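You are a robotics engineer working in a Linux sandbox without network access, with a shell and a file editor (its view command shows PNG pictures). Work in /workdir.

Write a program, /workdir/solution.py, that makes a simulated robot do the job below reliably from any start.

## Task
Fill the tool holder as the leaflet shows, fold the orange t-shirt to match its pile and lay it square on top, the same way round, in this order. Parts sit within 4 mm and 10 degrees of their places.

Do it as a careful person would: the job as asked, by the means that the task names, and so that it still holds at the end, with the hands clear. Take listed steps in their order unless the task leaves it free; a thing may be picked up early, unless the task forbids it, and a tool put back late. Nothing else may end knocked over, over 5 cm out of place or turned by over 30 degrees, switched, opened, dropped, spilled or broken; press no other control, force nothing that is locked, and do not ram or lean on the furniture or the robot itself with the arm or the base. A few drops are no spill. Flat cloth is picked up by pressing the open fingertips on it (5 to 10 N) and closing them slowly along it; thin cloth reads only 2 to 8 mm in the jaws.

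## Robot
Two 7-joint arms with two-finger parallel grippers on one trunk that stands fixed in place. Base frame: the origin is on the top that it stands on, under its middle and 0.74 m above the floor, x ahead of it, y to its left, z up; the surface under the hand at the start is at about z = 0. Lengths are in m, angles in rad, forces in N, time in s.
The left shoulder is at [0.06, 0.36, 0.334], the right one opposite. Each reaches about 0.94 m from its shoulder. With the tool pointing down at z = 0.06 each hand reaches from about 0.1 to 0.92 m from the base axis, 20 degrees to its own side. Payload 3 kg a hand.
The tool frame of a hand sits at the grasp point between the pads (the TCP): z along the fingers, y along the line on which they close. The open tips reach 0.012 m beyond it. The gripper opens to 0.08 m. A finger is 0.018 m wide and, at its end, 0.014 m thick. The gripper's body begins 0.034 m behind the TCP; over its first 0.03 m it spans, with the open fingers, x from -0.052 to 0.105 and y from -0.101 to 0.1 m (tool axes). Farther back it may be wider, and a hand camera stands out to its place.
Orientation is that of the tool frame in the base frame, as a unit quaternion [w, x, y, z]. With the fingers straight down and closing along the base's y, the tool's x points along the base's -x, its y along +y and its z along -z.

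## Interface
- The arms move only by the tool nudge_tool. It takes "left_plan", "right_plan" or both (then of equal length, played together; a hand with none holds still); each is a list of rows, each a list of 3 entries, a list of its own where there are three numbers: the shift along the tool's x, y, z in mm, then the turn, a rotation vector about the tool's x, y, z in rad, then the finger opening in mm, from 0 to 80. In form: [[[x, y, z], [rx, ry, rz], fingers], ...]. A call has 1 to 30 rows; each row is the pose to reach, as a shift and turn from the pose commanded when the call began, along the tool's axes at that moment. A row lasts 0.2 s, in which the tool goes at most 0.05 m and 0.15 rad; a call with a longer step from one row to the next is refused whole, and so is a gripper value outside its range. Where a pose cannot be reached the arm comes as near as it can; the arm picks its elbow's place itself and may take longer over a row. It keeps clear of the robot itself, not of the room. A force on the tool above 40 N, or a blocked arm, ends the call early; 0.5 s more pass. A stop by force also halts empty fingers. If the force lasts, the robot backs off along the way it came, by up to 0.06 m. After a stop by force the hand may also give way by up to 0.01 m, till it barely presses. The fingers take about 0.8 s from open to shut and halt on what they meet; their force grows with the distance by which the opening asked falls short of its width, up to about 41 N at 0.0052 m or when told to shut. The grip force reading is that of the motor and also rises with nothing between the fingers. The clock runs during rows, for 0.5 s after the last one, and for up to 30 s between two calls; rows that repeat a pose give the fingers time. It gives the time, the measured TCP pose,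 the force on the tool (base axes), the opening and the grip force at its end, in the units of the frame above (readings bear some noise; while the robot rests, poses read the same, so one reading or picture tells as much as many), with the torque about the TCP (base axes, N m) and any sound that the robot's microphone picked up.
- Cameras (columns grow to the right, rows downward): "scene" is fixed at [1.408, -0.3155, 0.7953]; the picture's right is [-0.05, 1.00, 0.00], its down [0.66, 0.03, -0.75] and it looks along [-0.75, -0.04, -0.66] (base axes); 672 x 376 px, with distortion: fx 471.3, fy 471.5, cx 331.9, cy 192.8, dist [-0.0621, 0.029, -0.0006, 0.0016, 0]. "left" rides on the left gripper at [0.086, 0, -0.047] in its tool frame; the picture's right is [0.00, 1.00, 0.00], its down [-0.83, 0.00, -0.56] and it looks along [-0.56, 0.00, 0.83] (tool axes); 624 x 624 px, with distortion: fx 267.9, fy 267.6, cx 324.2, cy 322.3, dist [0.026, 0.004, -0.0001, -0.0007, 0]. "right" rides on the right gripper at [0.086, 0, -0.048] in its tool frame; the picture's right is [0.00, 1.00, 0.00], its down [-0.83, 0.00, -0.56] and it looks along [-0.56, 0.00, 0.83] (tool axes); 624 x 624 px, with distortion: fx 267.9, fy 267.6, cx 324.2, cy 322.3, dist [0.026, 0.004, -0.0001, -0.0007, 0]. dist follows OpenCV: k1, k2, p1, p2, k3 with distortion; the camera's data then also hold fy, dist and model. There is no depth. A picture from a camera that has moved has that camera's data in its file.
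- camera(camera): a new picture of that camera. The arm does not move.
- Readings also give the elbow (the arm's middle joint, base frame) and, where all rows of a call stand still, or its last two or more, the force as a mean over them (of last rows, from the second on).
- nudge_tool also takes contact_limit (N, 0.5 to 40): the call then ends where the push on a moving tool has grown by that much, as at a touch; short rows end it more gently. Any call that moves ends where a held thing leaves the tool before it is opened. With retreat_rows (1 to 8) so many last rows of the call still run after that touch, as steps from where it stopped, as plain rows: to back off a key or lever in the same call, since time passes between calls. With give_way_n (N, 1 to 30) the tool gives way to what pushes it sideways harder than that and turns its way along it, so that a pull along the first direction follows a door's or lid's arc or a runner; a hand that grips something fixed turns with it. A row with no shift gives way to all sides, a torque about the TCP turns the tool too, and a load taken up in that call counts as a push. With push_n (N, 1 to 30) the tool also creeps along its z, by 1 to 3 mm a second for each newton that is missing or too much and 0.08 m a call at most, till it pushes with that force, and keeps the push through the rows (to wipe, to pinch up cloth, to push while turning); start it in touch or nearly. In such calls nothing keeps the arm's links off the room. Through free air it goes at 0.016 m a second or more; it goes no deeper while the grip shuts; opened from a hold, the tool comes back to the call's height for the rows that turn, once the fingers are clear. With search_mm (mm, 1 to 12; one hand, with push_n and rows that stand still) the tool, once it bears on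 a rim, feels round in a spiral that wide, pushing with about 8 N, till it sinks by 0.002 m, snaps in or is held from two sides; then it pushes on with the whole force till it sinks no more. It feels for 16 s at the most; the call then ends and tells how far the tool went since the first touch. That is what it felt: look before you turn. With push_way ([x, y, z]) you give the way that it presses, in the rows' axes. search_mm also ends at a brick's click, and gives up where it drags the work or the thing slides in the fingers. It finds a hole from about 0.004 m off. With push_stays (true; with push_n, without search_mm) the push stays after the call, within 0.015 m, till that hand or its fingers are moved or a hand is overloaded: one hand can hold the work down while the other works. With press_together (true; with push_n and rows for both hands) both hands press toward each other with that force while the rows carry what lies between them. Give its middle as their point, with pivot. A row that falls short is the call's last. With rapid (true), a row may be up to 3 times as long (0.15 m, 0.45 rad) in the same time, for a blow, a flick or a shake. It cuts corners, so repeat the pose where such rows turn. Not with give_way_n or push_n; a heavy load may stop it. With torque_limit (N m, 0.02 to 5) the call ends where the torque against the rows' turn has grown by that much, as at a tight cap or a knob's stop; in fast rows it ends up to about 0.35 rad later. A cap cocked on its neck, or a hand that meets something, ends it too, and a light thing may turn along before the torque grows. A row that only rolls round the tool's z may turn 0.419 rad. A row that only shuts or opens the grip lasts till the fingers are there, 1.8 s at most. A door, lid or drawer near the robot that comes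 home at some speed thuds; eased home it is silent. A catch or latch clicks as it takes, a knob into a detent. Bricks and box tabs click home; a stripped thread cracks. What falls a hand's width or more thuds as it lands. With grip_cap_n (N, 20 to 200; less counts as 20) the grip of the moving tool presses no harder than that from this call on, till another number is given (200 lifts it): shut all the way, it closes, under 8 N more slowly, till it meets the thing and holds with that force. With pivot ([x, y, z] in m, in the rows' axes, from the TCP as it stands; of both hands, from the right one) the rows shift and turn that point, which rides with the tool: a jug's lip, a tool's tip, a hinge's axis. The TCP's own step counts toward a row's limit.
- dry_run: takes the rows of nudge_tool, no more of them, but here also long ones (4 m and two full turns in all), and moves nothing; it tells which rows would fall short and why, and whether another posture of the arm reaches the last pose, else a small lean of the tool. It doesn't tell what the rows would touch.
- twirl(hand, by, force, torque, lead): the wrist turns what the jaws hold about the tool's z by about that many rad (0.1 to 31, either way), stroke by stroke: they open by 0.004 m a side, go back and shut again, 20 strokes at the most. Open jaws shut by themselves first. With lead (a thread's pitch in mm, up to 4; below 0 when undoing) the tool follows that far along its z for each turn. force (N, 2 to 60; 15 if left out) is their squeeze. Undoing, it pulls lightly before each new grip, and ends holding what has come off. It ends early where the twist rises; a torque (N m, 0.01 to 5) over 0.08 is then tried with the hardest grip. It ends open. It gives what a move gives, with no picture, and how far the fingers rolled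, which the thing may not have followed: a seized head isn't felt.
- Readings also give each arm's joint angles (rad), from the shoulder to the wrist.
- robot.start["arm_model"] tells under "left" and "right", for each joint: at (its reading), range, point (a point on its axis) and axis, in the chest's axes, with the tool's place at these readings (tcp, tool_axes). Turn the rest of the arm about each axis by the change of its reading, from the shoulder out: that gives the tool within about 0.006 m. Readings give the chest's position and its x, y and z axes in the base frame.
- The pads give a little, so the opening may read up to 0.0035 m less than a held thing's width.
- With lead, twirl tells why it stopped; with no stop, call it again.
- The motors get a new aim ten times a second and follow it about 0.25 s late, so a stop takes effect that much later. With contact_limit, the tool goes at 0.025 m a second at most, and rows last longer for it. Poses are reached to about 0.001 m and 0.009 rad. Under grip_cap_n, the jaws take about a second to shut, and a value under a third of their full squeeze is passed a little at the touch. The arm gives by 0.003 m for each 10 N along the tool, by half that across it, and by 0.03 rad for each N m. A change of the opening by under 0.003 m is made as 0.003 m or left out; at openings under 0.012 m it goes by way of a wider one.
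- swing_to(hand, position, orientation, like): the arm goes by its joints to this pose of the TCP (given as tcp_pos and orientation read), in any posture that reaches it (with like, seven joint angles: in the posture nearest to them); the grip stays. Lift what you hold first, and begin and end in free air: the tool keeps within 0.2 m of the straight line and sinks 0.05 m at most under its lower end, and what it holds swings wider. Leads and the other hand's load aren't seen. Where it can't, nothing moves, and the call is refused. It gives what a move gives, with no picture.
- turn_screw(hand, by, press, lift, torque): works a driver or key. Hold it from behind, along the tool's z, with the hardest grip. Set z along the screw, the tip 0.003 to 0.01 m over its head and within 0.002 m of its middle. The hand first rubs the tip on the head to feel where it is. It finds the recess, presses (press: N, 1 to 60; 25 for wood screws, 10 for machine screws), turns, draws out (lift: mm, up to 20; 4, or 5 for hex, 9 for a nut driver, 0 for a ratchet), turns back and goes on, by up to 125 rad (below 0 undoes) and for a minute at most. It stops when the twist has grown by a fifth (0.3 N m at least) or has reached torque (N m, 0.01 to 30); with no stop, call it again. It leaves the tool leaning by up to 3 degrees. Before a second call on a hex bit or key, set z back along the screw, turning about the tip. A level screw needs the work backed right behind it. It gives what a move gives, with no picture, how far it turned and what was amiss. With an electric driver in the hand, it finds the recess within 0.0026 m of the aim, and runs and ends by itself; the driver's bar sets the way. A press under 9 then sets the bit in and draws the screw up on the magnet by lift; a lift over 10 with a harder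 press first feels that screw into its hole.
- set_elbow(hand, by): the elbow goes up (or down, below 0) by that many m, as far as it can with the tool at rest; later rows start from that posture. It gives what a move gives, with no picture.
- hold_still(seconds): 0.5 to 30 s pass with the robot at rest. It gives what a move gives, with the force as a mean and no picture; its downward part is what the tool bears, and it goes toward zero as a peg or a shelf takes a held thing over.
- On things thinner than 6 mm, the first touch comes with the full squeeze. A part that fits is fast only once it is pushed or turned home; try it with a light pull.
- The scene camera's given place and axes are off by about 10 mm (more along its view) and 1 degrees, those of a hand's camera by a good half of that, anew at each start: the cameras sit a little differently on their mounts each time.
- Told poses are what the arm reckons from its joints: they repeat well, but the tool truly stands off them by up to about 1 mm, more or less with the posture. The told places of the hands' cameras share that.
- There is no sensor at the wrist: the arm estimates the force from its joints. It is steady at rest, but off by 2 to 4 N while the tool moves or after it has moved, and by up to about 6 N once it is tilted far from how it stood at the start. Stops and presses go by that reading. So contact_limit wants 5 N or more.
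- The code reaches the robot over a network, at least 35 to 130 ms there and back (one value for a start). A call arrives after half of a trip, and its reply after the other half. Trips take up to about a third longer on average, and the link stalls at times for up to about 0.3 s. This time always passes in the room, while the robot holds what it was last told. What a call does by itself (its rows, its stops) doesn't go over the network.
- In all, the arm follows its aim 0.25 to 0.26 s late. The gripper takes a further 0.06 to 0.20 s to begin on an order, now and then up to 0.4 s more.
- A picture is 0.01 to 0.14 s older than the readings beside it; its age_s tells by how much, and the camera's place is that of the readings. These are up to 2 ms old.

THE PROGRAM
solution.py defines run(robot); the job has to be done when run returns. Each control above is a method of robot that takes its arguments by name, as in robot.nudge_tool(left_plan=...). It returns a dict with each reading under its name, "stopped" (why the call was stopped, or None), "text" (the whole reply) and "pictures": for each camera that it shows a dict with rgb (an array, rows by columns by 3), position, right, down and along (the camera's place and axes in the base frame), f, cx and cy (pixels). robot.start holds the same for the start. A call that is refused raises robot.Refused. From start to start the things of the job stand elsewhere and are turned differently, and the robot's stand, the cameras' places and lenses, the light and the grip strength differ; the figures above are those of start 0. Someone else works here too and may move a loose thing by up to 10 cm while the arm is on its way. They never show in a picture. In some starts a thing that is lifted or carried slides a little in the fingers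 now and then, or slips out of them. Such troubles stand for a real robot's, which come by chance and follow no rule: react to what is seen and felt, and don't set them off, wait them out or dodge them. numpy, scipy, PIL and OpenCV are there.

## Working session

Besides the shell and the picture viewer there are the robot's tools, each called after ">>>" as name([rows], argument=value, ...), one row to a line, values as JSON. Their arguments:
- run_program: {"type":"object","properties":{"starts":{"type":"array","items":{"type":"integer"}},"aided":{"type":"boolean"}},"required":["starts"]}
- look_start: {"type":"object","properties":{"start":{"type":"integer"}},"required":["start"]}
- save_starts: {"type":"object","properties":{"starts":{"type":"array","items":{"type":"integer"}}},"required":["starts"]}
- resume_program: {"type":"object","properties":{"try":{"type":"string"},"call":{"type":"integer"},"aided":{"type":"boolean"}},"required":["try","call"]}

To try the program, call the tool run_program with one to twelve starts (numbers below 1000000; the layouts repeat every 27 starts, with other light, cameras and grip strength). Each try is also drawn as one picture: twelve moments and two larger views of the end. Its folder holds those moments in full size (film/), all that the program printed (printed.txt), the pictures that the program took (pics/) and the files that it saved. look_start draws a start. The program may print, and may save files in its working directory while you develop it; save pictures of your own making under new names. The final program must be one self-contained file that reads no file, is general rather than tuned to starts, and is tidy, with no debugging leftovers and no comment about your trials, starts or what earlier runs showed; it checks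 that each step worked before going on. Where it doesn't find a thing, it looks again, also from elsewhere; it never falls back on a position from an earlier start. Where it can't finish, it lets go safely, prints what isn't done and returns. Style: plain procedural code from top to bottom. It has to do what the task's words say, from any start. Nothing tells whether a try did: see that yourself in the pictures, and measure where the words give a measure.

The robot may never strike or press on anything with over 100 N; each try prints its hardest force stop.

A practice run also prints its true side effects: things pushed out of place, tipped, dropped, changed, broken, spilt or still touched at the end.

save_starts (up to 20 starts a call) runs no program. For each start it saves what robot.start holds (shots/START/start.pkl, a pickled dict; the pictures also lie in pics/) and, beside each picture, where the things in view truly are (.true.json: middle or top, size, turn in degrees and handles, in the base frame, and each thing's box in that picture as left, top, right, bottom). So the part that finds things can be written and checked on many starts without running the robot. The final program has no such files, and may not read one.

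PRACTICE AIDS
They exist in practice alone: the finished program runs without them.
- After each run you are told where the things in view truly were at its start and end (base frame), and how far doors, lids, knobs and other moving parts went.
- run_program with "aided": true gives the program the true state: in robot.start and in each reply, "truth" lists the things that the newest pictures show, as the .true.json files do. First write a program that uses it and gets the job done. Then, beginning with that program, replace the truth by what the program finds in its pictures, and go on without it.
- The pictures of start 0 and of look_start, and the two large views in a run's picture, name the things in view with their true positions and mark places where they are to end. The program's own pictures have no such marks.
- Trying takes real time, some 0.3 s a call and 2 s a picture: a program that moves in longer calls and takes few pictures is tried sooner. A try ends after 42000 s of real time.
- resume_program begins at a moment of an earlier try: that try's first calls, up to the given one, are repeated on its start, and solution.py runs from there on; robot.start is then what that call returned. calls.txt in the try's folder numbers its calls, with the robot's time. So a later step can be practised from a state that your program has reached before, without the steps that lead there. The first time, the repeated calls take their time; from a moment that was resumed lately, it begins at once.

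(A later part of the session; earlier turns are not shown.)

>>> run_program(starts=[0,3,4,5,6,7,8,9], aided=true)

```text
start 0: the program ran to its end; ended at 220 s after 170 calls; force stops 0; side effects: none; picture: runs/033_start0/film.png
truly, at the start (base frame, m): chalk reel middle [0.889, -0.318, 0.016], turned 146.0 degrees; pocket tape middle [0.819, -0.397, 0.015], turned 154.0 degrees; plumb bob middle [0.751, -0.326, 0.013], turned 144.0 degrees; white crayon middle [0.712, -0.28, 0.009], turned 130.0 degrees; black crayon middle [0.705, -0.201, 0.009], turned 123.0 degrees; chalk flask middle [0.895, -0.466, 0.051], turned 118.0 degrees; orange t-shirt middle [0.418, -0.19, 0.002], its own corners (two of the hem, then the upper outer ends) [[0.473, 0.122, 0.002], [0.73, -0.136, 0.003], [0.522, -0.474, 0.003], [0.134, -0.086, 0.003]], the middle of its top edge [0.26, -0.349, 0.002], 100% lying open; tool holder leaflet middle [0.633, -0.743, 0.133], turned 149.0 degrees
truly, at the end (base frame, m): chalk reel middle [0.766, -0.498, 0.053], turned 135.0 degrees; pocket tape middle [0.687, -0.418, 0.052], turned 51.0 degrees; plumb bob middle [0.669, -0.511, 0.049], turned 14.0 degrees; white crayon middle [0.739, -0.584, 0.064], turned -11.0 degrees; black crayon middle [0.706, -0.551, 0.064], turned 3.0 degrees; chalk flask middle [0.626, -0.47, 0.059], turned 3.0 degrees; orange t-shirt middle [0.418, -0.19, 0.002], its own corners (two of the hem, then the upper outer ends) [[0.473, 0.122, 0.002], [0.73, -0.136, 0.003], [0.522, -0.474, 0.003], [0.134, -0.086, 0.003]], the middle of its top edge [0.26, -0.349, 0.002], 100% lying open; tool holder leaflet middle [0.633, -0.743, 0.133], turned 149.0 degrees
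6, 0.076] yaw 136.0 tilt 0 in hand [-19.6   3.3  15.9] w 0.0508
  lowered True left 0.2 [0.3, 0.3, -2.3]
   stop 173.8 nudge_tool {'contact_limit': 5} stopped in row 8 (right hand): the force on the tool changed by as much as  [ 0.781 -0.513  0.08 ]
  touch 3.3 [-0.4, 0.8, 1.7]
  stirred 3.6 [-4.7, 1.9, 5.1]
   23 is_seated 181.3 [0.766, -0.498, 0.053] yaw 135.0 tilt 0 in hand [ 10.6 -17.8  80. ] w 0.0
chalk reel seated [0.037, 0.069]
   24 pick_up 185.7 [0.819, -0.397, 0.015] yaw 154.0 tilt 0 in hand [ 1.5 -0.1 75. ] w 0.068
   25 pick_up 191.3 [0.819, -0.397, 0.015] yaw 154.0 tilt 0 in hand [-0.   0.2 13.8] w 0.0508
  put True 0.39 z 0.042 heading 159
   26 put_down 206.8 [0.687, -0.418, 0.075] yaw 50.0 tilt 0 in hand [ 0.6  0.4 13.7] w 0.0508
  lowered True left 0.1 [-0.7, 0.6, -0.6]
   stop 217.0 nudge_tool {'contact_limit': 5} stopped in row 10 (right hand): the force on the tool changed by as much as [ 0.686 -0.417  0.079]
  touch -0.2 [-0.3, 0.1, 0.7]
   27 is_seated 218.1 [0.687, -0.418, 0.052] yaw 51.0 tilt 0 in hand [ 2.1  0.7 86.1] w 0.0
pocket tape seated [0.037, 0.067]
.
.
.
.
.
.
.
.
.
.
.
.
.
.
.
.
.
.
.
.
.
.
.
.
.
.
.
.
.
.
.
.
.
.
.
.
.
.
.
.
.
.
.
.
.
.
.
.
.
.
.
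.
.
.
.
.
.
.
.
.
.
.
.
.
.
.
.
.
.
.
.
.
.
.
.
.
.
.
.
.
.
.
.
.
.
.
.
.
.
.
.
.
.
.
.
.
.
.
.
.
.
.
.
.
.
.
.
.
.
.
.
.
.
.
.
.
.
.
.
.
.
.
.
.
.
.
.
.
.
.
.
.
.
.
.
.
.
.
.
.
.
.
.
.
.
.
.
.
.
.
.
.
.
.
.
.
.
.
.
.
.
.
.
.
.
.
.
.
.
.
.
.
.
.
.
.
.
.
.
.
.
.
.
.
.
.
.
.
.
.
.
.
.
.
.
.
.
.
.
.
.
.
.
.
.
.
.
.
.
.
.
.
.
.
.
.
.
.
.
.
.
.
.
.
.
.
.
.
.
.
.
.
.
.
.
.
.
.
.
.
.
.
.
.
.
.
.
.
.
.
.
.
.
.
.
.
.
.
.
.
.
.
.
.
.
.
.
.
.
.
.
.
.
.
.
.
.
.
.
.
.
.
.
.
.
.
.
.
.
.
.
.
.
.
.
.
.
.
.
.
.
.
.
.
.
.
.
.
.
.
.
.
.
.
.
.
.
.
.
.
.
.
.
.
.
.
.
.
.
.
.
.
.
.
.
.
.
.
.
.
.
.
.
.
.
.
.
.
.
.
.
.
.
.
.
.
.
.
.
.
.
.
.
.
.
.
.
.
.
.
.
.
.
.
.
.
.
.
.
.
.
.
.
.
.
.
.
.
.
.
.
.
.
.
.
.
.
.
.
.
.
.
.
.
.
.
.
.
.
.
.
.
.
.
.
.
.
.
.
.
.
.
.
.
.
.
.
.
.
.
.
.
.
.
.
.
.
.
.
.
.
.
.
.
.
.
.
.
.
.
.
.
.
.
.
.
.
.
.
.
.
.
.
.
.
.
.
.
.
.
.
.
.
.
.
.
.
.
.
.
.
.
.
.
.
.
.
.
.
.
.
.
.
.
.
.
.
.
.
.
.
.
.
.
.
.
.
.
.
.
.
.
.
.
.
.
.
.
.
.
.
.
.
.
.
.
.
.
.
.
.
.
.
.
.
.
.
.
.
.
.
.
.
.
.
.
.
.
.
.
.
.
.
.
.
.
.
.
.
.
.
.
.
.
.
.
.
.
.
.
.
.
.
.
.
.
.
.
.
.
.
.
.
.
.
.
.
.
.
.
.
.
.
.
.
.
.
.
.
.
.
.
.
.
.
.
.
.
.
.
.
.
.
.
.
.
.
.
.
.
.
.
.
.
.
.
.
.
.
.
.
.
.
.
.
.
.
.
.
.
.
.
.
.
.
.
.
.
.
.
.
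.
.
.
.
.
.
.
.
.
.
.
.
.
.
.
.
.
.
.
.
.
.
.
.
.
.
.
.
.
.
.
.
.
.
.
.
.
.
.
.
.
.
.
.
.
.
.
.
.

start 3: the program ran to its end; ended at 229 s after 167 calls; force stops 0; side effects: none; picture: runs/033_start3/film.png
truly, at the start (base frame, m): chalk reel middle [0.875, -0.331, 0.016], turned 138.0 degrees; pocket tape middle [0.825, -0.422, 0.015], turned 147.0 degrees; plumb bob middle [0.768, -0.311, 0.013], turned 125.0 degrees; white crayon middle [0.75, -0.253, 0.009], turned 130.0 degrees; black crayon middle [0.645, -0.344, 0.009], turned 133.0 degrees; chalk flask middle [0.867, -0.498, 0.051], turned 106.0 degrees; orange t-shirt middle [0.418, -0.19, 0.002], its own corners (two of the hem, then the upper outer ends) [[0.473, 0.122, 0.002], [0.73, -0.136, 0.003], [0.522, -0.474, 0.003], [0.134, -0.086, 0.003]], the middle of its top edge [0.26, -0.349, 0.002], 100% lying open; tool holder leaflet middle [0.579, -0.757, 0.133], turned 131.0 degrees
truly, at the end (base frame, m): chalk reel middle [0.766, -0.498, 0.053], turned 135.0 degrees; pocket tape middle [0.685, -0.417, 0.052], turned 59.0 degrees; plumb bob middle [0.669, -0.514, 0.048], turned -17.0 degrees; white crayon middle [0.739, -0.582, 0.064], turned 14.0 degrees; black crayon middle [0.706, -0.551, 0.064], turned 21.0 degrees; chalk flask middle [0.625, -0.47, 0.059], turned 39.0 degrees; orange t-shirt middle [0.418, -0.19, 0.002], its own corners (two of the hem, then the upper outer ends) [[0.473, 0.122, 0.002], [0.73, -0.136, 0.003], [0.522, -0.474, 0.003], [0.134, -0.086, 0.003]], the middle of its top edge [0.26, -0.349, 0.002], 100% lying open; tool holder leaflet middle [0.579, -0.757, 0.133], turned 131.0 degrees
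, 0.076] yaw 135.0 tilt 0 in hand [-21.7   3.1  17.3] w 0.0511
  lowered True left 0.2 [-0.4, 0.9, -1.0]
   stop 182.4 nudge_tool {'contact_limit': 5} stopped in row 8 (right hand): the force on the tool changed by as much as  [ 0.781 -0.513  0.082]
  touch 5.9 [-0.3, -0.2, 1.3]
  stirred 5.5 [-3.9, 1.5, 5.4]
   23 is_seated 190.1 [0.766, -0.498, 0.053] yaw 135.0 tilt 0 in hand [ 10.8 -17.6  82.2] w 0.0
chalk reel seated [0.037, 0.069]
   24 pick_up 194.6 [0.825, -0.422, 0.015] yaw 147.0 tilt 0 in hand [ 0.3 -0.3 74.2] w 0.0679
   25 pick_up 200.6 [0.825, -0.422, 0.015] yaw 147.0 tilt 0 in hand [-0.5 -0.1 13.8] w 0.0514
  put True 0.39 z 0.042 heading 167
   26 put_down 216.2 [0.685, -0.417, 0.075] yaw 59.0 tilt 0 in hand [-1.2 -1.3 13. ] w 0.0514
  lowered True left 1.0 [-0.1, 0.6, -0.4]
   stop 226.1 nudge_tool {'contact_limit': 5} stopped in row 10 (right hand): the force on the tool changed by as much as [ 0.685 -0.418  0.08 ]
  touch 1.5 [0.0, 0.6, 1.5]
   27 is_seated 227.2 [0.685, -0.417, 0.052] yaw 59.0 tilt 0 in hand [-0.5 -1.1 87.2] w 0.0
pocket tape seated [0.037, 0.067]
.
.
.
.
.
.
.
.
.
.
.
.
.
.
.
.
.
.
.
.
.
.
.
.
.
.
.
.
.
.
.
.
.
.
.
.
.
.
.
.
.
.
.
.
.
.
.
.
.
.
.
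.
.
.
.
.
.
.
.
.
.
.
.
.
.
.
.
.
.
.
.
.
.
.
.
.
.
.
.
.
.
.
.
.
.
.
.
.
.
.
.
.
.
.
.
.
.
.
.
.
.
.
.
.
.
.
.
.
.
.
.
.
.
.
.
.
.
.
.
.
.
.
.
.
.
.
.
.
.
.
.
.
.
.
.
.
.
.
.
.
.
.
.
.
.
.
.
.
.
.
.
.
.
.
.
.
.
.
.
.
.
.
.
.
.
.
.
.
.
.
.
.
.
.
.
.
.
.
.
.
.
.
.
.
.
.
.
.
.
.
.
.
.
.
.
.
.
.
.
.
.
.
.
.
.
.
.
.
.
.
.
.
.
.
.
.
.
.
.
.
.
.
.
.
.
.
.
.
.
.
.
.
.
.
.
.
.
.
.
.
.
.
.
.
.
.
.
.
.
.
.
.
.
.
.
.
.
.
.
.
.
.
.
.
.
.
.
.
.
.
.
.
.
.
.
.
.
.
.
.
.
.
.
.
.
.
.
.
.
.
.
.
.
.
.
.
.
.
.
.
.
.
.
.
.
.
.
.
.
.
.
.
.
.
.
.
.
.
.
.
.
.
.
.
.
.
.
.
.
.
.
.
.
.
.
.
.
.
.
.
.
.
.
.
.
.
.
.
.
.
.
.
.
.
.
.
.
.
.
.
.
.
.
.
.
.
.
.
.
.
.
.
.
.
.
.
.
.
.
.
.
.
.
.
.
.
.
.
.
.
.
.
.
.
.
.
.
.
.
.
.
.
.
.
.
.
.
.
.
.
.
.
.
.
.
.
.
.
.
.
.
.
.
.
.
.
.
.
.
.
.
.
.
.
.
.
.
.
.
.
.
.
.
.
.
.
.
.
.
.
.
.
.
.
.
.
.
.
.
.
.
.
.
.
.
.
.
.
.
.
.
.
.
.
.
.
.
.
.
.
.
.
.
.
.
.
.
.
.
.
.
.
.
.
.
.
.
.
.
.
.
.
.
.
.
.
.
.
.
.
.
.
.
.
.
.
.
.
.
.
.
.
.
.
.
.
.
.
.
.
.
.
.
.
.
.
.
.
.
.
.
.
.
.
.
.
.
.
.
.
.
.
.
.
.
.
.
.
.
.
.
.
.
.
.
.
.
.
.
.
.
.
.
.
.
.
.
.
.
.
.
.
.
.
.
.
.
.
.
.
.
.
.
.
.
.
.
.
.
.
.
.
.
.
.
.
.
.
.
.
.
.
.
.
.
.
.
.
.
.
.
.
.
.
.
.
.
.
.
.
.
.
.
.
.
.
.
.
.
.
.
.
.
.
.
.
.
.
.
.
.
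.
.
.
.
.
.
.
.
.
.
.
.
.
.
.
.
.
.
.
.
.
.
.
.
.
.
.
.
.
.
.
.
.
.
.
.
.
.
.
.
.
.
.
.
.
.
.
.
.

start 4: the program ran to its end; ended at 256 s after 178 calls; force stops 0; side effects: none; picture: runs/033_start4/film.png
truly, at the start (base frame, m): chalk reel middle [0.917, -0.369, 0.016], turned 139.0 degrees; pocket tape middle [0.826, -0.398, 0.015], turned 112.0 degrees; plumb bob middle [0.774, -0.309, 0.013], turned 143.0 degrees; white crayon middle [0.713, -0.285, 0.009], turned 137.0 degrees; black crayon middle [0.685, -0.227, 0.009], turned 123.0 degrees; chalk flask middle [0.882, -0.496, 0.051], turned 157.0 degrees; orange t-shirt middle [0.418, -0.19, 0.002], its own corners (two of the hem, then the upper outer ends) [[0.473, 0.122, 0.002], [0.73, -0.136, 0.003], [0.522, -0.474, 0.003], [0.134, -0.086, 0.003]], the middle of its top edge [0.259, -0.349, 0.002], 100% lying open; tool holder leaflet middle [0.477, -0.733, 0.133], turned 142.0 degrees
truly, at the end (base frame, m): chalk reel middle [0.766, -0.499, 0.053], turned 135.0 degrees; pocket tape middle [0.686, -0.417, 0.052], turned 112.0 degrees; plumb bob middle [0.668, -0.512, 0.049], turned -19.0 degrees; white crayon middle [0.739, -0.583, 0.064], turned -3.0 degrees; black crayon middle [0.706, -0.55, 0.064], turned 13.0 degrees; chalk flask middle [0.626, -0.471, 0.059], turned 59.0 degrees; orange t-shirt middle [0.418, -0.19, 0.002], its own corners (two of the hem, then the upper outer ends) [[0.473, 0.122, 0.002], [0.73, -0.136, 0.003], [0.522, -0.474, 0.003], [0.134, -0.086, 0.003]], the middle of its top edge [0.259, -0.349, 0.002], 100% lying open; tool holder leaflet middle [0.477, -0.733, 0.133], turned 142.0 degrees
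497, 0.076] yaw 135.0 tilt 0 in hand [17.   0.1 20.8] w 0.0512
  lowered True left -0.9 [0.2, -0.7, 0.4]
   stop 204.4 nudge_tool {'contact_limit': 5} stopped in row 8 (right hand): the force on the tool changed by as much as  [ 0.781 -0.512  0.08 ]
  touch 3.8 [-0.3, 1.0, 2.2]
  stirred 3.8 [-5.6, 0.9, 5.8]
   24 is_seated 212.1 [0.766, -0.499, 0.053] yaw 135.0 tilt 0 in hand [  8.4 -17.2  81.3] w 0.0
chalk reel seated [0.037, 0.069]
   25 pick_up 217.2 [0.826, -0.398, 0.015] yaw 112.0 tilt 0 in hand [ 0.7 -0.1 74.5] w 0.068
   26 pick_up 225.3 [0.826, -0.398, 0.015] yaw 112.0 tilt 0 in hand [-0.1  0.4 13.2] w 0.0504
  put True 0.4 z 0.042 heading -81
   27 put_down 232.7 [0.686, -0.417, 0.075] yaw 111.0 tilt 0 in hand [-0.2  0.1 13.5] w 0.0504
  lowered True left 0.1 [-0.6, 0.7, 1.7]
   stop 253.1 nudge_tool {'contact_limit': 5} stopped in row 10 (right hand): the force on the tool changed by as much as [ 0.686 -0.416  0.079]
  touch 0.1 [-2.3, -1.9, 1.7]
   28 is_seated 254.1 [0.686, -0.417, 0.052] yaw 112.0 tilt 0 in hand [-0.2 -0.5 87.1] w 0.0
pocket tape seated [0.037, 0.067]
.
.
.
.
.
.
.
.
.
.
.
.
.
.
.
.
.
.
.
.
.
.
.
.
.
.
.
.
.
.
.
.
.
.
.
.
.
.
.
.
.
.
.
.
.
.
.
.
.
.
.
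.
.
.
.
.
.
.
.
.
.
.
.
.
.
.
.
.
.
.
.
.
.
.
.
.
.
.
.
.
.
.
.
.
.
.
.
.
.
.
.
.
.
.
.
.
.
.
.
.
.
.
.
.
.
.
.
.
.
.
.
.
.
.
.
.
.
.
.
.
.
.
.
.
.
.
.
.
.
.
.
.
.
.
.
.
.
.
.
.
.
.
.
.
.
.
.
.
.
.
.
.
.
.
.
.
.
.
.
.
.
.
.
.
.
.
.
.
.
.
.
.
.
.
.
.
.
.
.
.
.
.
.
.
.
.
.
.
.
.
.
.
.
.
.
.
.
.
.
.
.
.
.
.
.
.
.
.
.
.
.
.
.
.
.
.
.
.
.
.
.
.
.
.
.
.
.
.
.
.
.
.
.
.
.
.
.
.
.
.
.
.
.
.
.
.
.
.
.
.
.
.
.
.
.
.
.
.
.
.
.
.
.
.
.
.
.
.
.
.
.
.
.
.
.
.
.
.
.
.
.
.
.
.
.
.
.
.
.
.
.
.
.
.
.
.
.
.
.
.
.
.
.
.
.
.
.
.
.
.
.
.
.
.
.
.
.
.
.
.
.
.
.
.
.
.
.
.
.
.
.
.
.
.
.
.
.
.
.
.
.
.
.
.
.
.
.
.
.
.
.
.
.
.
.
.
.
.
.
.
.
.
.
.
.
.
.
.
.
.
.
.
.
.
.
.
.
.
.
.
.
.
.
.
.
.
.
.
.
.
.
.
.
.
.
.
.
.
.
.
.
.
.
.
.
.
.
.
.
.
.
.
.
.
.
.
.
.
.
.
.
.
.
.
.
.
.
.
.
.
.
.
.
.
.
.
.
.
.
.
.
.
.
.
.
.
.
.
.
.
.
.
.
.
.
.
.
.
.
.
.
.
.
.
.
.
.
.
.
.
.
.
.
.
.
.
.
.
.
.
.
.
.
.
.
.
.
.
.
.
.
.
.
.
.
.
.
.
.
.
.
.
.
.
.
.
.
.
.
.
.
.
.
.
.
.
.
.
.
.
.
.
.
.
.
.
.
.
.
.
.
.
.
.
.
.
.
.
.
.
.
.
.
.
.
.
.
.
.
.
.
.
.
.
.
.
.
.
.
.
.
.
.
.
.
.
.
.
.
.
.
.
.
.
.
.
.
.
.
.
.
.
.
.
.
.
.
.
.
.
.
.
.
.
.
.
.
.
.
.
.
.
.
.
.
.
.
.
.
.
.
.
.
.
.
.
.
.
.
.
.
.
.
.
.
.
.
.
.
.
.
.
.
.
.
.
.
.
.
.
.
.
.
.
.
.
.
.
.
.
.
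.
.
.
.
.
.
.
.
.
.
.
.
.
.
.
.
.
.
.
.
.
.
.
.
.
.
.
.
.
.
.
.
.
.
.
.
.
.
.
.
.
.
.
.
.
.
.
.
.

start 5: the program ran to its end; ended at 187 s after 142 calls; force stops 1, the hardest at 40 N; side effects: none; picture: runs/033_start5/film.png
truly, at the start (base frame, m): chalk reel middle [0.891, -0.337, 0.016], turned 147.0 degrees; pocket tape middle [0.812, -0.389, 0.015], turned 144.0 degrees; plumb bob middle [0.76, -0.316, 0.013], turned 138.0 degrees; white crayon middle [0.713, -0.276, 0.009], turned 137.0 degrees; black crayon middle [0.635, -0.296, 0.009], turned 135.0 degrees; chalk flask middle [0.874, -0.427, 0.051], turned 129.0 degrees; orange t-shirt middle [0.418, -0.19, 0.002], its own corners (two of the hem, then the upper outer ends) [[0.473, 0.122, 0.002], [0.73, -0.136, 0.003], [0.522, -0.474, 0.003], [0.134, -0.086, 0.003]], the middle of its top edge [0.26, -0.349, 0.002], 100% lying open; tool holder leaflet middle [0.521, -0.744, 0.133], turned 118.0 degrees
truly, at the end (base frame, m): chalk reel middle [0.768, -0.499, 0.059], turned 135.0 degrees; pocket tape middle [0.812, -0.389, 0.015], turned 144.0 degrees; plumb bob middle [0.669, -0.514, 0.049], turned -4.0 degrees; white crayon middle [0.739, -0.584, 0.064], turned -19.0 degrees; black crayon middle [0.706, -0.55, 0.064], turned 13.0 degrees; chalk flask middle [0.626, -0.469, 0.059], turned 12.0 degrees; orange t-shirt middle [0.418, -0.19, 0.002], its own corners (two of the hem, then the upper outer ends) [[0.473, 0.122, 0.002], [0.73, -0.136, 0.003], [0.522, -0.474, 0.003], [0.134, -0.086, 0.003]], the middle of its top edge [0.26, -0.349, 0.002], 100% lying open; tool holder leaflet middle [0.521, -0.744, 0.133], turned 118.0 degrees
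 tilt 1 in hand [-5.9  1.   6.1] w 0.0355
  lowered True left 0.4 [-1.2, -2.1, -1.3]
   19 is_seated 146.2 [0.626, -0.469, 0.059] yaw 12.0 tilt 0 in hand [-66.3   2.   54.3] w 0.0496
chalk flask seated [0.008, 0.11]
   20 pick_up 153.1 [0.891, -0.337, 0.016] yaw 147.0 tilt 0 in hand [-9.8  3.3 75.2] w 0.0695
   21 pick_up 160.7 [0.891, -0.337, 0.016] yaw 147.0 tilt 0 in hand [-20.7   2.6  17.1] w 0.0512
  put True 0.6 z 0.038 heading -52
   22 put_down 167.7 [0.766, -0.499, 0.076] yaw 135.0 tilt 0 in hand [-20.6   2.1  17. ] w 0.0512
  lowered True left 2.0 [-2.8, -0.1, 2.6]
   stop 179.0 nudge_tool {'contact_limit': 5} stopped in row 5 (right hand): the force on the tool changed by as much as  [ 0.782 -0.514  0.09 ]
  touch 13.4 [-0.9, 0.7, -0.8]
   stop 184.8 nudge_tool {'push_n': 5} stopped in row 27 (right hand): the force on the tool passed its limit at 4 [ 0.786 -0.515  0.09 ]
  stirred 13.8 [0.5, 1.7, 1.4]
   23 is_seated 185.8 [0.768, -0.499, 0.059] yaw 135.0 tilt 8 in hand [ 10.4 -21.   77.2] w 0.0
chalk reel NOT seated [0.037, 0.082]
there is no way to take the chalk reel
.
.
.
.
.
.
.
.
.
.
.
.
.
.
.
.
.
.
.
.
.
.
.
.
.
.
.
.
.
.
.
.
.
.
.
.
.
.
.
.
.
.
.
.
.
.
.
.
.
.
.
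.
.
.
.
.
.
.
.
.
.
.
.
.
.
.
.
.
.
.
.
.
.
.
.
.
.
.
.
.
.
.
.
.
.
.
.
.
.
.
.
.
.
.
.
.
.
.
.
.
.
.
.
.
.
.
.
.
.
.
.
.
.
.
.
.
.
.
.
.
.
.
.
.
.
.
.
.
.
.
.
.
.
.
.
.
.
.
.
.
.
.
.
.
.
.
.
.
.
.
.
.
.
.
.
.
.
.
.
.
.
.
.
.
.
.
.
.
.
.
.
.
.
.
.
.
.
.
.
.
.
.
.
.
.
.
.
.
.
.
.
.
.
.
.
.
.
.
.
.
.
.
.
.
.
.
.
.
.
.
.
.
.
.
.
.
.
.
.
.
.
.
.
.
.
.
.
.
.
.
.
.
.
.
.
.
.
.
.
.
.
.
.
.
.
.
.
.
.
.
.
.
.
.
.
.
.
.
.
.
.
.
.
.
.
.
.
.
.
.
.
.
.
.
.
.
.
.
.
.
.
.
.
.
.
.
.
.
.
.
.
.
.
.
.
.
.
.
.
.
.
.
.
.
.
.
.
.
.
.
.
.
.
.
.
.
.
.
.
.
.
.
.
.
.
.
.
.
.
.
.
.
.
.
.
.
.
.
.
.
.
.
.
.
.
.
.
.
.
.
.
.
.
.
.
.
.
.
.
.
.
.
.
.
.
.
.
.
.
.
.
.
.
.
.
.
.
.
.
.
.
.
.
.
.
.
.
.
.
.
.
.
.
.
.
.
.
.
.
.
.
.
.
.
.
.
.
.
.
.
.
.
.
.
.
.
.
.
.
.
.
.
.
.
.
.
.
.
.
.
.
.
.
.
.
.
.
.
.
.
.
.
.
.
.
.
.
.
.
.
.
.
.
.
.
.
.
.
.
.
.
.
.
.
.
.
.
.
.
.
.
.
.
.
.
.
.
.
.
.
.
.
.
.
.
.
.
.
.
.
.
.
.
.
.
.
.
.
.
.
.
.
.
.
.
.
.
.
.
.
.
.
.
.
.
.
.
.
.
.
.
.
.
.
.
.
.
.
.
.
.
.
.
.
.
.
.
.
.
.
.
.
.
.
.
.
.
.
.
.
.
.
.
.
.
.
.
.
.
.
.
.
.
.
.
.
.
.
.
.
.
.
.
.
.
.
.
.
.
.
.
.
.
.
.
.
.
.
.
.
.
.
.
.
.
.
.
.
.
.
.
.
.
.
.
.
.
.
.
.
.
.
.
.
.
.
.
.
.
.
.
.
.
.
.
.
.
.
.
.
.
.
.
.
.
.
.
.
.
.
.
.
.
.
.
.
.
.
.
.
.
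.
.
.
.
.
.
.
.
.
.
.
.
.
.
.
.
.
.
.
.
.
.
.
.
.
.
.
.
.
.
.
.
.
.
.
.
.
.
.
.
.
.
.
.
.
.
.
.
.

start 6: the program ran to its end; ended at 274 s after 198 calls; force stops 0; side effects: none; picture: runs/033_start6/film.png
truly, at the start (base frame, m): chalk reel middle [0.949, -0.332, 0.016], turned 126.0 degrees; pocket tape middle [0.844, -0.376, 0.015], turned 126.0 degrees; plumb bob middle [0.795, -0.298, 0.013], turned 125.0 degrees; white crayon middle [0.74, -0.251, 0.009], turned 135.0 degrees; black crayon middle [0.676, -0.253, 0.009], turned 134.0 degrees; chalk flask middle [0.918, -0.465, 0.051], turned 134.0 degrees; orange t-shirt middle [0.453, -0.155, 0.002], its own corners (two of the hem, then the upper outer ends) [[0.508, 0.158, 0.002], [0.766, -0.1, 0.003], [0.558, -0.439, 0.003], [0.169, -0.051, 0.003]], the middle of its top edge [0.295, -0.313, 0.002], 100% lying open; tool holder leaflet middle [0.66, -0.696, 0.133], turned 141.0 degrees
truly, at the end (base frame, m): chalk reel middle [0.801, -0.463, 0.053], turned 135.0 degrees; pocket tape middle [0.721, -0.382, 0.052], turned 31.0 degrees; plumb bob middle [0.702, -0.478, 0.048], turned 27.0 degrees; white crayon middle [0.774, -0.547, 0.064], turned -2.0 degrees; black crayon middle [0.741, -0.514, 0.064], turned 7.0 degrees; chalk flask middle [0.661, -0.436, 0.059], turned 111.0 degrees; orange t-shirt middle [0.453, -0.155, 0.002], its own corners (two of the hem, then the upper outer ends) [[0.508, 0.158, 0.002], [0.766, -0.1, 0.003], [0.558, -0.439, 0.003], [0.169, -0.051, 0.003]], the middle of its top edge [0.295, -0.313, 0.002], 100% lying open; tool holder leaflet middle [0.66, -0.696, 0.133], turned 141.0 degrees
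t tool went since the first touch: [-0.002, 0.0012, -0.0002]']
  lowered True left -1.0 [2.5, -6.1, 3.2]
   stop 217.8 nudge_tool {'contact_limit': 5} stopped in row 9 (right hand): the force on the tool changed by as much as  [ 0.818 -0.478  0.082]
  touch 5.1 [-0.5, -1.6, -0.2]
  stirred 4.8 [-4.6, 1.2, 5.3]
   26 is_seated 225.4 [0.801, -0.463, 0.053] yaw 135.0 tilt 0 in hand [  9.9 -19.4  81.6] w 0.0
chalk reel seated [0.037, 0.069]
   27 pick_up 231.3 [0.844, -0.376, 0.015] yaw 126.0 tilt 0 in hand [-1.   0.  74.1] w 0.0678
   28 pick_up 237.3 [0.843, -0.376, 0.015] yaw 126.0 tilt 0 in hand [-0.2 -0.8 13.4] w 0.051
  put True 0.4 z 0.042 heading 159
   29 put_down 253.2 [0.72, -0.382, 0.075] yaw 27.0 tilt 1 in hand [-1.5  0.  13.7] w 0.051
  lowered True left 0.2 [-0.1, -0.5, -0.5]
   stop 271.9 nudge_tool {'contact_limit': 5} stopped in row 10 (right hand): the force on the tool changed by as much as [ 0.72  -0.383  0.08 ]
  touch 0.9 [-0.4, -1.6, 0.5]
   30 is_seated 272.9 [0.721, -0.382, 0.052] yaw 31.0 tilt 0 in hand [ 0.5  1.2 87.4] w 0.0
pocket tape seated [0.037, 0.067]
.
.
.
.
.
.
.
.
.
.
.
.
.
.
.
.
.
.
.
.
.
.
.
.
.
.
.
.
.
.
.
.
.
.
.
.
.
.
.
.
.
.
.
.
.
.
.
.
.
.
.
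.
.
.
.
.
.
.
.
.
.
.
.
.
.
.
.
.
.
.
.
.
.
.
.
.
.
.
.
.
.
.
.
.
.
.
.
.
.
.
.
.
.
.
.
.
.
.
.
.
.
.
.
.
.
.
.
.
.
.
.
.
.
.
.
.
.
.
.
.
.
.
.
.
.
.
.
.
.
.
.
.
.
.
.
.
.
.
.
.
.
.
.
.
.
.
.
.
.
.
.
.
.
.
.
.
.
.
.
.
.
.
.
.
.
.
.
.
.
.
.
.
.
.
.
.
.
.
.
.
.
.
.
.
.
.
.
.
.
.
.
.
.
.
.
.
.
.
.
.
.
.
.
.
.
.
.
.
.
.
.
.
.
.
.
.
.
.
.
.
.
.
.
.
.
.
.
.
.
.
.
.
.
.
.
.
.
.
.
.
.
.
.
.
.
.
.
.
.
.
.
.
.
.
.
.
.
.
.
.
.
.
.
.
.
.
.
.
.
.
.
.
.
.
.
.
.
.
.
.
.
.
.
.
.
.
.
.
.
.
.
.
.
.
.
.
.
.
.
.
.
.
.
.
.
.
.
.
.
.
.
.
.
.
.
.
.
.
.
.
.
.
.
.
.
.
.
.
.
.
.
.
.
.
.
.
.
.
.
.
.
.
.
.
.
.
.
.
.
.
.
.
.
.
.
.
.
.
.
.
.
.
.
.
.
.
.
.
.
.
.
.
.
.
.
.
.
.
.
.
.
.
.
.
.
.
.
.
.
.
.
.
.
.
.
.
.
.
.
.
.
.
.
.
.
.
.
.
.
.
.
.
.
.
.
.
.
.
.
.
.
.
.
.
.
.
.
.
.
.
.
.
.
.
.
.
.
.
.
.
.
.
.
.
.
.
.
.
.
.
.
.
.
.
.
.
.
.
.
.
.
.
.
.
.
.
.
.
.
.
.
.
.
.
.
.
.
.
.
.
.
.
.
.
.
.
.
.
.
.
.
.
.
.
.
.
.
.
.
.
.
.
.
.
.
.
.
.
.
.
.
.
.
.
.
.
.
.
.
.
.
.
.
.
.
.
.
.
.
.
.
.
.
.
.
.
.
.
.
.
.
.
.
.
.
.
.
.
.
.
.
.
.
.
.
.
.
.
.
.
.
.
.
.
.
.
.
.
.
.
.
.
.
.
.
.
.
.
.
.
.
.
.
.
.
.
.
.
.
.
.
.
.
.
.
.
.
.
.
.
.
.
.
.
.
.
.
.
.
.
.
.
.
.
.
.
.
.
.
.
.
.
.
.
.
.
.
.
.
.
.
.
.
.
.
.
.
.
.
.
.
.
.
.
.
.
.
.
.
.
.
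.
.
.
.
.
.
.
.
.
.
.
.
.
.
.
.
.
.
.
.
.
.
.
.
.
.
.
.
.
.
.
.
.
.
.
.
.
.
.
.
.
.
.
.
.
.
.
.
.

start 7: the program ran to its end; ended at 112 s after 86 calls; force stops 0; side effects: none; picture: runs/033_start7/film.png
truly, at the start (base frame, m): chalk reel middle [0.879, -0.31, 0.016], turned 119.0 degrees; pocket tape middle [0.827, -0.38, 0.015], turned 128.0 degrees; plumb bob middle [0.765, -0.342, 0.013], turned 133.0 degrees; white crayon middle [0.68, -0.334, 0.009], turned 123.0 degrees; black crayon middle [0.61, -0.294, 0.009], turned 129.0 degrees; chalk flask middle [0.902, -0.42, 0.051], turned 171.0 degrees; orange t-shirt middle [0.418, -0.19, 0.002], its own corners (two of the hem, then the upper outer ends) [[0.473, 0.122, 0.002], [0.73, -0.136, 0.003], [0.522, -0.474, 0.003], [0.134, -0.086, 0.003]], the middle of its top edge [0.26, -0.349, 0.002], 100% lying open; tool holder leaflet middle [0.473, -0.727, 0.133], turned 125.0 degrees
truly, at the end (base frame, m): chalk reel middle [0.879, -0.31, 0.016], turned 119.0 degrees; pocket tape middle [0.827, -0.38, 0.015], turned 128.0 degrees; plumb bob middle [0.667, -0.514, 0.048], turned 17.0 degrees; white crayon middle [0.739, -0.583, 0.064], turned -20.0 degrees; black crayon middle [0.706, -0.549, 0.064], turned 21.0 degrees; chalk flask middle [0.902, -0.42, 0.051], turned 171.0 degrees; orange t-shirt middle [0.418, -0.19, 0.002], its own corners (two of the hem, then the upper outer ends) [[0.473, 0.122, 0.002], [0.73, -0.136, 0.003], [0.522, -0.474, 0.003], [0.134, -0.086, 0.003]], the middle of its top edge [0.26, -0.349, 0.002], 100% lying open; tool holder leaflet middle [0.473, -0.727, 0.133], turned 125.0 degrees
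ut_down 69.9 [0.706, -0.549, 0.116] yaw 21.0 tilt 0 in hand [-28.4   1.   17.4] w 0.0184
  lowered True left -0.7 [-2.8, -0.4, 1.5]
   11 is_seated 75.2 [0.706, -0.549, 0.064] yaw 21.0 tilt 0 in hand [-95.4   0.3  40. ] w 0.0302
black crayon seated [0.008, 0.12]
   12 pick_up 84.8 [0.765, -0.342, 0.013] yaw 133.0 tilt 90 in hand [-16.1  -0.5  63.8] w 0.0402
   13 pick_up 91.9 [0.765, -0.343, 0.013] yaw 133.0 tilt 90 in hand [-22.3   1.1   3.8] w 0.0286
  put True 0.54 z 0.009 heading 127
   14 put_down 104.3 [0.668, -0.512, 0.105] yaw 38.0 tilt 0 in hand [-20.9   1.7   4.5] w 0.0284
   stop 106.9 nudge_tool {'contact_limit': 6} stopped in row 8 (right hand): the force on the tool changed by as much as  [ 0.668 -0.509  0.097]
   stop 107.9 nudge_tool {'contact_limit': 6} stopped in row 2 (right hand): the force on the tool changed by as much as  [ 0.668 -0.509  0.097]
  lowered True left 21.5 [-3.2, -1.7, -0.8]
   15 is_seated 110.3 [0.667, -0.514, 0.048] yaw 17.0 tilt 8 in hand [-117.     4.1   16.7] w 0.0405
plumb bob NOT seated [0.002, 0.095]
there is no way to take the plumb bob
.
.
.
.
.
.
.
.
.
.
.
.
.
.
.
.
.
.
.
.
.
.
.
.
.
.
.
.
.
.
.
.
.
.
.
.
.
.
.
.
.
.
.
.
.
.
.
.
.
.
.
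.
.
.
.
.
.
.
.
.
.
.
.
.
.
.
.
.
.
.
.
.
.
.
.
.
.
.
.
.
.
.
.
.
.
.
.
.
.
.
.
.
.
.
.
.
.
.
.
.
.
.
.
.
.
.
.
.
.
.
.
.
.
.
.
.
.
.
.
.
.
.
.
.
.
.
.
.
.
.
.
.
.
.
.
.
.
.
.
.
.
.
.
.
.
.
.
.
.
.
.
.
.
.
.
.
.
.
.
.
.
.
.
.
.
.
.
.
.
.
.
.
.
.
.
.
.
.
.
.
.
.
.
.
.
.
.
.
.
.
.
.
.
.
.
.
.
.
.
.
.
.
.
.
.
.
.
.
.
.
.
.
.
.
.
.
.
.
.
.
.
.
.
.
.
.
.
.
.
.
.
.
.
.
.
.
.
.
.
.
.
.
.
.
.
.
.
.
.
.
.
.
.
.
.
.
.
.
.
.
.
.
.
.
.
.
.
.
.
.
.
.
.
.
.
.
.
.
.
.
.
.
.
.
.
.
.
.
.
.
.
.
.
.
.
.
.
.
.
.
.
.
.
.
.
.
.
.
.
.
.
.
.
.
.
.
.
.
.
.
.
.
.
.
.
.
.
.
.
.
.
.
.
.
.
.
.
.
.
.
.
.
.
.
.
.
.
.
.
.
.
.
.
.
.
.
.
.
.
.
.
.
.
.
.
.
.
.
.
.
.
.
.
.
.
.
.
.
.
.
.
.
.
.
.
.
.
.
.
.
.
.
.
.
.
.
.
.
.
.
.
.
.
.
.
.
.
.
.
.
.
.
.
.
.
.
.
.
.
.
.
.
.
.
.
.
.
.
.
.
.
.
.
.
.
.
.
.
.
.
.
.
.
.
.
.
.
.
.
.
.
.
.
.
.
.
.
.
.
.
.
.
.
.
.
.
.
.
.
.
.
.
.
.
.
.
.
.
.
.
.
.
.
.
.
.
.
.
.
.
.
.
.
.
.
.
.
.
.
.
.
.
.
.
.
.
.
.
.
.
.
.
.
.
.
.
.
.
.
.
.
.
.
.
.
.
.
.
.
.
.
.
.
.
.
.
.
.
.
.
.
.
.
.
.
.
.
.
.
.
.
.
.
.
.
.
.
.
.
.
.
.
.
.
.
.
.
.
.
.
.
.
.
.
.
.
.
.
.
.
.
.
.
.
.
.
.
.
.
.
.
.
.
.
.
.
.
.
.
.
.
.
.
.
.
.
.
.
.
.
.
.
.
.
.
.
.
.
.
.
.
.
.
.
.
.
.
.
.
.
.
.
.
.
.
.
.
.
.
.
.
.
.
.
.
.
.
.
.
.
.
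.
.
.
.
.
.
.
.
.
.
.
.
.
.
.
.
.
.
.
.
.
.
.
.
.
.
.
.
.
.
.
.
.
.
.
.
.
.
.
.
.
.
.
.
.
.
.
.
.

start 8: the program ran to its end; ended at 231 s after 169 calls; force stops 0; side effects: none; picture: runs/033_start8/film.png
truly, at the start (base frame, m): chalk reel middle [0.884, -0.314, 0.016], turned 128.0 degrees; pocket tape middle [0.82, -0.381, 0.015], turned 156.0 degrees; plumb bob middle [0.759, -0.321, 0.013], turned 127.0 degrees; white crayon middle [0.678, -0.322, 0.009], turned 124.0 degrees; black crayon middle [0.698, -0.199, 0.009], turned 127.0 degrees; chalk flask middle [0.898, -0.471, 0.051], turned 151.0 degrees; orange t-shirt middle [0.418, -0.19, 0.002], its own corners (two of the hem, then the upper outer ends) [[0.473, 0.122, 0.002], [0.73, -0.136, 0.003], [0.522, -0.474, 0.003], [0.134, -0.086, 0.003]], the middle of its top edge [0.259, -0.349, 0.002], 100% lying open; tool holder leaflet middle [0.661, -0.74, 0.133], turned 140.0 degrees
truly, at the end (base frame, m): chalk reel middle [0.764, -0.497, 0.053], turned 135.0 degrees; pocket tape middle [0.686, -0.417, 0.052], turned -158.0 degrees; plumb bob middle [0.669, -0.512, 0.049], turned 5.0 degrees; white crayon middle [0.739, -0.584, 0.064], turned -11.0 degrees; black crayon middle [0.705, -0.55, 0.064], turned 13.0 degrees; chalk flask middle [0.626, -0.471, 0.059], turned 51.0 degrees; orange t-shirt middle [0.418, -0.19, 0.002], its own corners (two of the hem, then the upper outer ends) [[0.473, 0.122, 0.002], [0.73, -0.137, 0.003], [0.522, -0.474, 0.002], [0.134, -0.086, 0.002]], the middle of its top edge [0.259, -0.349, 0.002], 100% lying open; tool holder leaflet middle [0.661, -0.74, 0.133], turned 140.0 degrees
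ool went since the first touch: [-0.0008, 0.001, -0.0082]']
  lowered True left -3.6 [0.3, 2.9, -0.3]
   stop 184.5 nudge_tool {'contact_limit': 5} stopped in row 6 (right hand): the force on the tool changed by as much as  [ 0.783 -0.514  0.089]
  touch 12.6 [-0.6, -1.2, 1.7]
  stirred 8.8 [0.6, 1.0, -0.3]
   23 is_seated 192.1 [0.764, -0.497, 0.053] yaw 135.0 tilt 0 in hand [ 11.9 -22.1  83.3] w 0.0
chalk reel seated [0.037, 0.069]
   24 pick_up 200.1 [0.82, -0.381, 0.015] yaw 156.0 tilt 0 in hand [ 0.3 -0.3 74. ] w 0.0686
   25 pick_up 207.8 [0.82, -0.38, 0.015] yaw 156.0 tilt 0 in hand [-1.   0.6 14.1] w 0.0512
  put True 0.39 z 0.04 heading 71
   26 put_down 214.5 [0.686, -0.418, 0.075] yaw -157.0 tilt 0 in hand [-0.9 -0.1 13.8] w 0.0508
  lowered True left -0.2 [-0.6, -1.0, -2.7]
   stop 227.9 nudge_tool {'contact_limit': 5} stopped in row 10 (right hand): the force on the tool changed by as much as [ 0.687 -0.418  0.079]
  touch 0.3 [-0.8, 0.0, 1.3]
   27 is_seated 228.9 [0.686, -0.417, 0.052] yaw -158.0 tilt 0 in hand [-0.2 -1.1 86.7] w 0.0
pocket tape seated [0.037, 0.067]
.
.
.
.
.
.
.
.
.
.
.
.
.
.
.
.
.
.
.
.
.
.
.
.
.
.
.
.
.
.
.
.
.
.
.
.
.
.
.
.
.
.
.
.
.
.
.
.
.
.
.
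.
.
.
.
.
.
.
.
.
.
.
.
.
.
.
.
.
.
.
.
.
.
.
.
.
.
.
.
.
.
.
.
.
.
.
.
.
.
.
.
.
.
.
.
.
.
.
.
.
.
.
.
.
.
.
.
.
.
.
.
.
.
.
.
.
.
.
.
.
.
.
.
.
.
.
.
.
.
.
.
.
.
.
.
.
.
.
.
.
.
.
.
.
.
.
.
.
.
.
.
.
.
.
.
.
.
.
.
.
.
.
.
.
.
.
.
.
.
.
.
.
.
.
.
.
.
.
.
.
.
.
.
.
.
.
.
.
.
.
.
.
.
.
.
.
.
.
.
.
.
.
.
.
.
.
.
.
.
.
.
.
.
.
.
.
.
.
.
.
.
.
.
.
.
.
.
.
.
.
.
.
.
.
.
.
.
.
.
.
.
.
.
.
.
.
.
.
.
.
.
.
.
.
.
.
.
.
.
.
.
.
.
.
.
.
.
.
.
.
.
.
.
.
.
.
.
.
.
.
.
.
.
.
.
.
.
.
.
.
.
.
.
.
.
.
.
.
.
.
.
.
.
.
.
.
.
.
.
.
.
.
.
.
.
.
.
.
.
.
.
.
.
.
.
.
.
.
.
.
.
.
.
.
.
.
.
.
.
.
.
.
.
.
.
.
.
.
.
.
.
.
.
.
.
.
.
.
.
.
.
.
.
.
.
.
.
.
.
.
.
.
.
.
.
.
.
.
.
.
.
.
.
.
.
.
.
.
.
.
.
.
.
.
.
.
.
.
.
.
.
.
.
.
.
.
.
.
.
.
.
.
.
.
.
.
.
.
.
.
.
.
.
.
.
.
.
.
.
.
.
.
.
.
.
.
.
.
.
.
.
.
.
.
.
.
.
.
.
.
.
.
.
.
.
.
.
.
.
.
.
.
.
.
.
.
.
.
.
.
.
.
.
.
.
.
.
.
.
.
.
.
.
.
.
.
.
.
.
.
.
.
.
.
.
.
.
.
.
.
.
.
.
.
.
.
.
.
.
.
.
.
.
.
.
.
.
.
.
.
.
.
.
.
.
.
.
.
.
.
.
.
.
.
.
.
.
.
.
.
.
.
.
.
.
.
.
.
.
.
.
.
.
.
.
.
.
.
.
.
.
.
.
.
.
.
.
.
.
.
.
.
.
.
.
.
.
.
.
.
.
.
.
.
.
.
.
.
.
.
.
.
.
.
.
.
.
.
.
.
.
.
.
.
.
.
.
.
.
.
.
.
.
.
.
.
.
.
.
.
.
.
.
.
.
.
.
.
.
.
.
.
.
.
.
.
.
.
.
.
.
.
.
.
.
.
.
.
.
.
.
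.
.
.
.
.
.
.
.
.
.
.
.
.
.
.
.
.
.
.
.
.
.
.
.
.
.
.
.
.
.
.
.
.
.
.
.
.
.
.
.
.
.
.
.
.
.
.
.
.

start 9: the program ran to its end; ended at 218 s after 166 calls; force stops 0; side effects: none; picture: runs/033_start9/film.png
truly, at the start (base frame, m): chalk reel middle [0.866, -0.312, 0.016], turned 130.0 degrees; pocket tape middle [0.817, -0.407, 0.015], turned 144.0 degrees; plumb bob middle [0.759, -0.342, 0.013], turned 129.0 degrees; white crayon middle [0.686, -0.307, 0.009], turned 131.0 degrees; black crayon middle [0.668, -0.236, 0.009], turned 139.0 degrees; chalk flask middle [0.886, -0.482, 0.051], turned 151.0 degrees; orange t-shirt middle [0.418, -0.19, 0.002], its own corners (two of the hem, then the upper outer ends) [[0.473, 0.122, 0.002], [0.73, -0.136, 0.003], [0.522, -0.474, 0.003], [0.134, -0.086, 0.003]], the middle of its top edge [0.26, -0.349, 0.002], 100% lying open
truly, at the end (base frame, m): chalk reel middle [0.766, -0.498, 0.053], turned 135.0 degrees; pocket tape middle [0.687, -0.417, 0.052], turned -61.0 degrees; plumb bob middle [0.669, -0.514, 0.048], turned 39.0 degrees; white crayon middle [0.739, -0.583, 0.064], turned -8.0 degrees; black crayon middle [0.706, -0.55, 0.064], turned 13.0 degrees; chalk flask middle [0.626, -0.47, 0.059], turned 26.0 degrees; orange t-shirt middle [0.418, -0.19, 0.002], its own corners (two of the hem, then the upper outer ends) [[0.473, 0.122, 0.002], [0.73, -0.136, 0.002], [0.522, -0.474, 0.002], [0.134, -0.086, 0.002]], the middle of its top edge [0.26, -0.349, 0.002], 100% lying open; tool holder leaflet middle [0.567, -0.733, 0.133], turned 127.0 degrees
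76] yaw 135.0 tilt 0 in hand [-19.9   3.5  17.6] w 0.051
  lowered True left -0.2 [-0.5, 0.2, -0.4]
   stop 173.6 nudge_tool {'contact_limit': 5} stopped in row 9 (right hand): the force on the tool changed by as much as  [ 0.782 -0.513  0.081]
  touch 4.1 [-1.3, -1.2, 1.9]
  stirred 3.7 [-6.3, 1.8, 4.7]
   23 is_seated 181.1 [0.766, -0.498, 0.053] yaw 135.0 tilt 0 in hand [ 10.8 -18.   81. ] w 0.0
chalk reel seated [0.037, 0.069]
   24 pick_up 187.8 [0.817, -0.407, 0.015] yaw 144.0 tilt 0 in hand [ 0.8  0.5 74. ] w 0.0676
   25 pick_up 194.9 [0.817, -0.407, 0.015] yaw 144.0 tilt 0 in hand [ 0.  -0.6 13.6] w 0.0512
  put True 0.4 z 0.042 heading 167
   26 put_down 205.3 [0.686, -0.418, 0.075] yaw -61.0 tilt 0 in hand [ 0.4  0.6 13.7] w 0.0512
  lowered True left -0.5 [-1.7, -0.5, -0.5]
   stop 215.0 nudge_tool {'contact_limit': 5} stopped in row 10 (right hand): the force on the tool changed by as much as [ 0.686 -0.417  0.079]
  touch 0.0 [-1.4, -0.3, 0.2]
   27 is_seated 216.2 [0.687, -0.417, 0.052] yaw -61.0 tilt 0 in hand [ 1.7 -0.3 87.2] w 0.0
pocket tape seated [0.037, 0.067]
.
.
.
.
.
.
.
.
.
.
.
.
.
.
.
.
.
.
.
.
.
.
.
.
.
.
.
.
.
.
.
.
.
.
.
.
.
.
.
.
.
.
.
.
.
.
.
.
.
.
.
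.
.
.
.
.
.
.
.
.
.
.
.
.
.
.
.
.
.
.
.
.
.
.
.
.
.
.
.
.
.
.
.
.
.
.
.
.
.
.
.
.
.
.
.
.
.
.
.
.
.
.
.
.
.
.
.
.
.
.
.
.
.
.
.
.
.
.
.
.
.
.
.
.
.
.
.
.
.
.
.
.
.
.
.
.
.
.
.
.
.
.
.
.
.
.
.
.
.
.
.
.
.
.
.
.
.
.
.
.
.
.
.
.
.
.
.
.
.
.
.
.
.
.
.
.
.
.
.
.
.
.
.
.
.
.
.
.
.
.
.
.
.
.
.
.
.
.
.
.
.
.
.
.
.
.
.
.
.
.
.
.
.
.
.
.
.
.
.
.
.
.
.
.
.
.
.
.
.
.
.
.
.
.
.
.
.
.
.
.
.
.
.
.
.
.
.
.
.
.
.
.
.
.
.
.
.
.
.
.
.
.
.
.
.
.
.
.
.
.
.
.
.
.
.
.
.
.
.
.
.
.
.
.
.
.
.
.
.
.
.
.
.
.
.
.
.
.
.
.
.
.
.
.
.
.
.
.
.
.
.
.
.
.
.
.
.
.
.
.
.
.
.
.
.
.
.
.
.
.
.
.
.
.
.
.
.
.
.
.
.
.
.
.
.
.
.
.
.
.
.
.
.
.
.
.
.
.
.
.
.
.
.
.
.
.
.
.
.
.
.
.
.
.
.
.
.
.
.
.
.
.
.
.
.
.
.
.
.
.
.
.
.
.
.
.
.
.
.
.
.
.
.
.
.
.
.
.
.
.
.
.
.
.
.
.
.
.
.
.
.
.
.
.
.
.
.
.
.
.
.
.
.
.
.
.
.
.
.
.
.
.
.
.
.
.
.
.
.
.
.
.
.
.
.
.
.
.
.
.
.
.
.
.
.
.
.
.
.
.
.
.
.
.
.
.
.
.
.
.
.
.
.
.
.
.
.
.
.
.
.
.
.
.
.
.
.
.
.
.
.
.
.
.
.
.
.
.
.
.
.
.
.
.
.
.
.
.
.
.
.
.
.
.
.
.
.
.
.
.
.
.
.
.
.
.
.
.
.
.
.
.
.
.
.
.
.
.
.
.
.
.
.
.
.
.
.
.
.
.
.
.
.
.
.
.
.
.
.
.
.
.
.
.
.
.
.
.
.
.
.
.
.
.
.
.
.
.
.
.
.
.
.
.
.
.
.
.
.
.
.
.
.
.
.
.
.
.
.
.
.
.
.
.
.
.
.
.
.
.
.
.
.
.
.
.
.
.
.
.
.
.
.
.
.
.
.
.
.
.
.
.
.
.
.
.
.
.
.
.
.
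.
.
.
.
.
.
.
.
.
.
.
.
.
.
.
.
.
.
.
.
.
.
.
.
.
.
.
.
.
.
.
.
.
.
.
.
.
.
.
.
.
.
.
.
.
.
.
.
.
```

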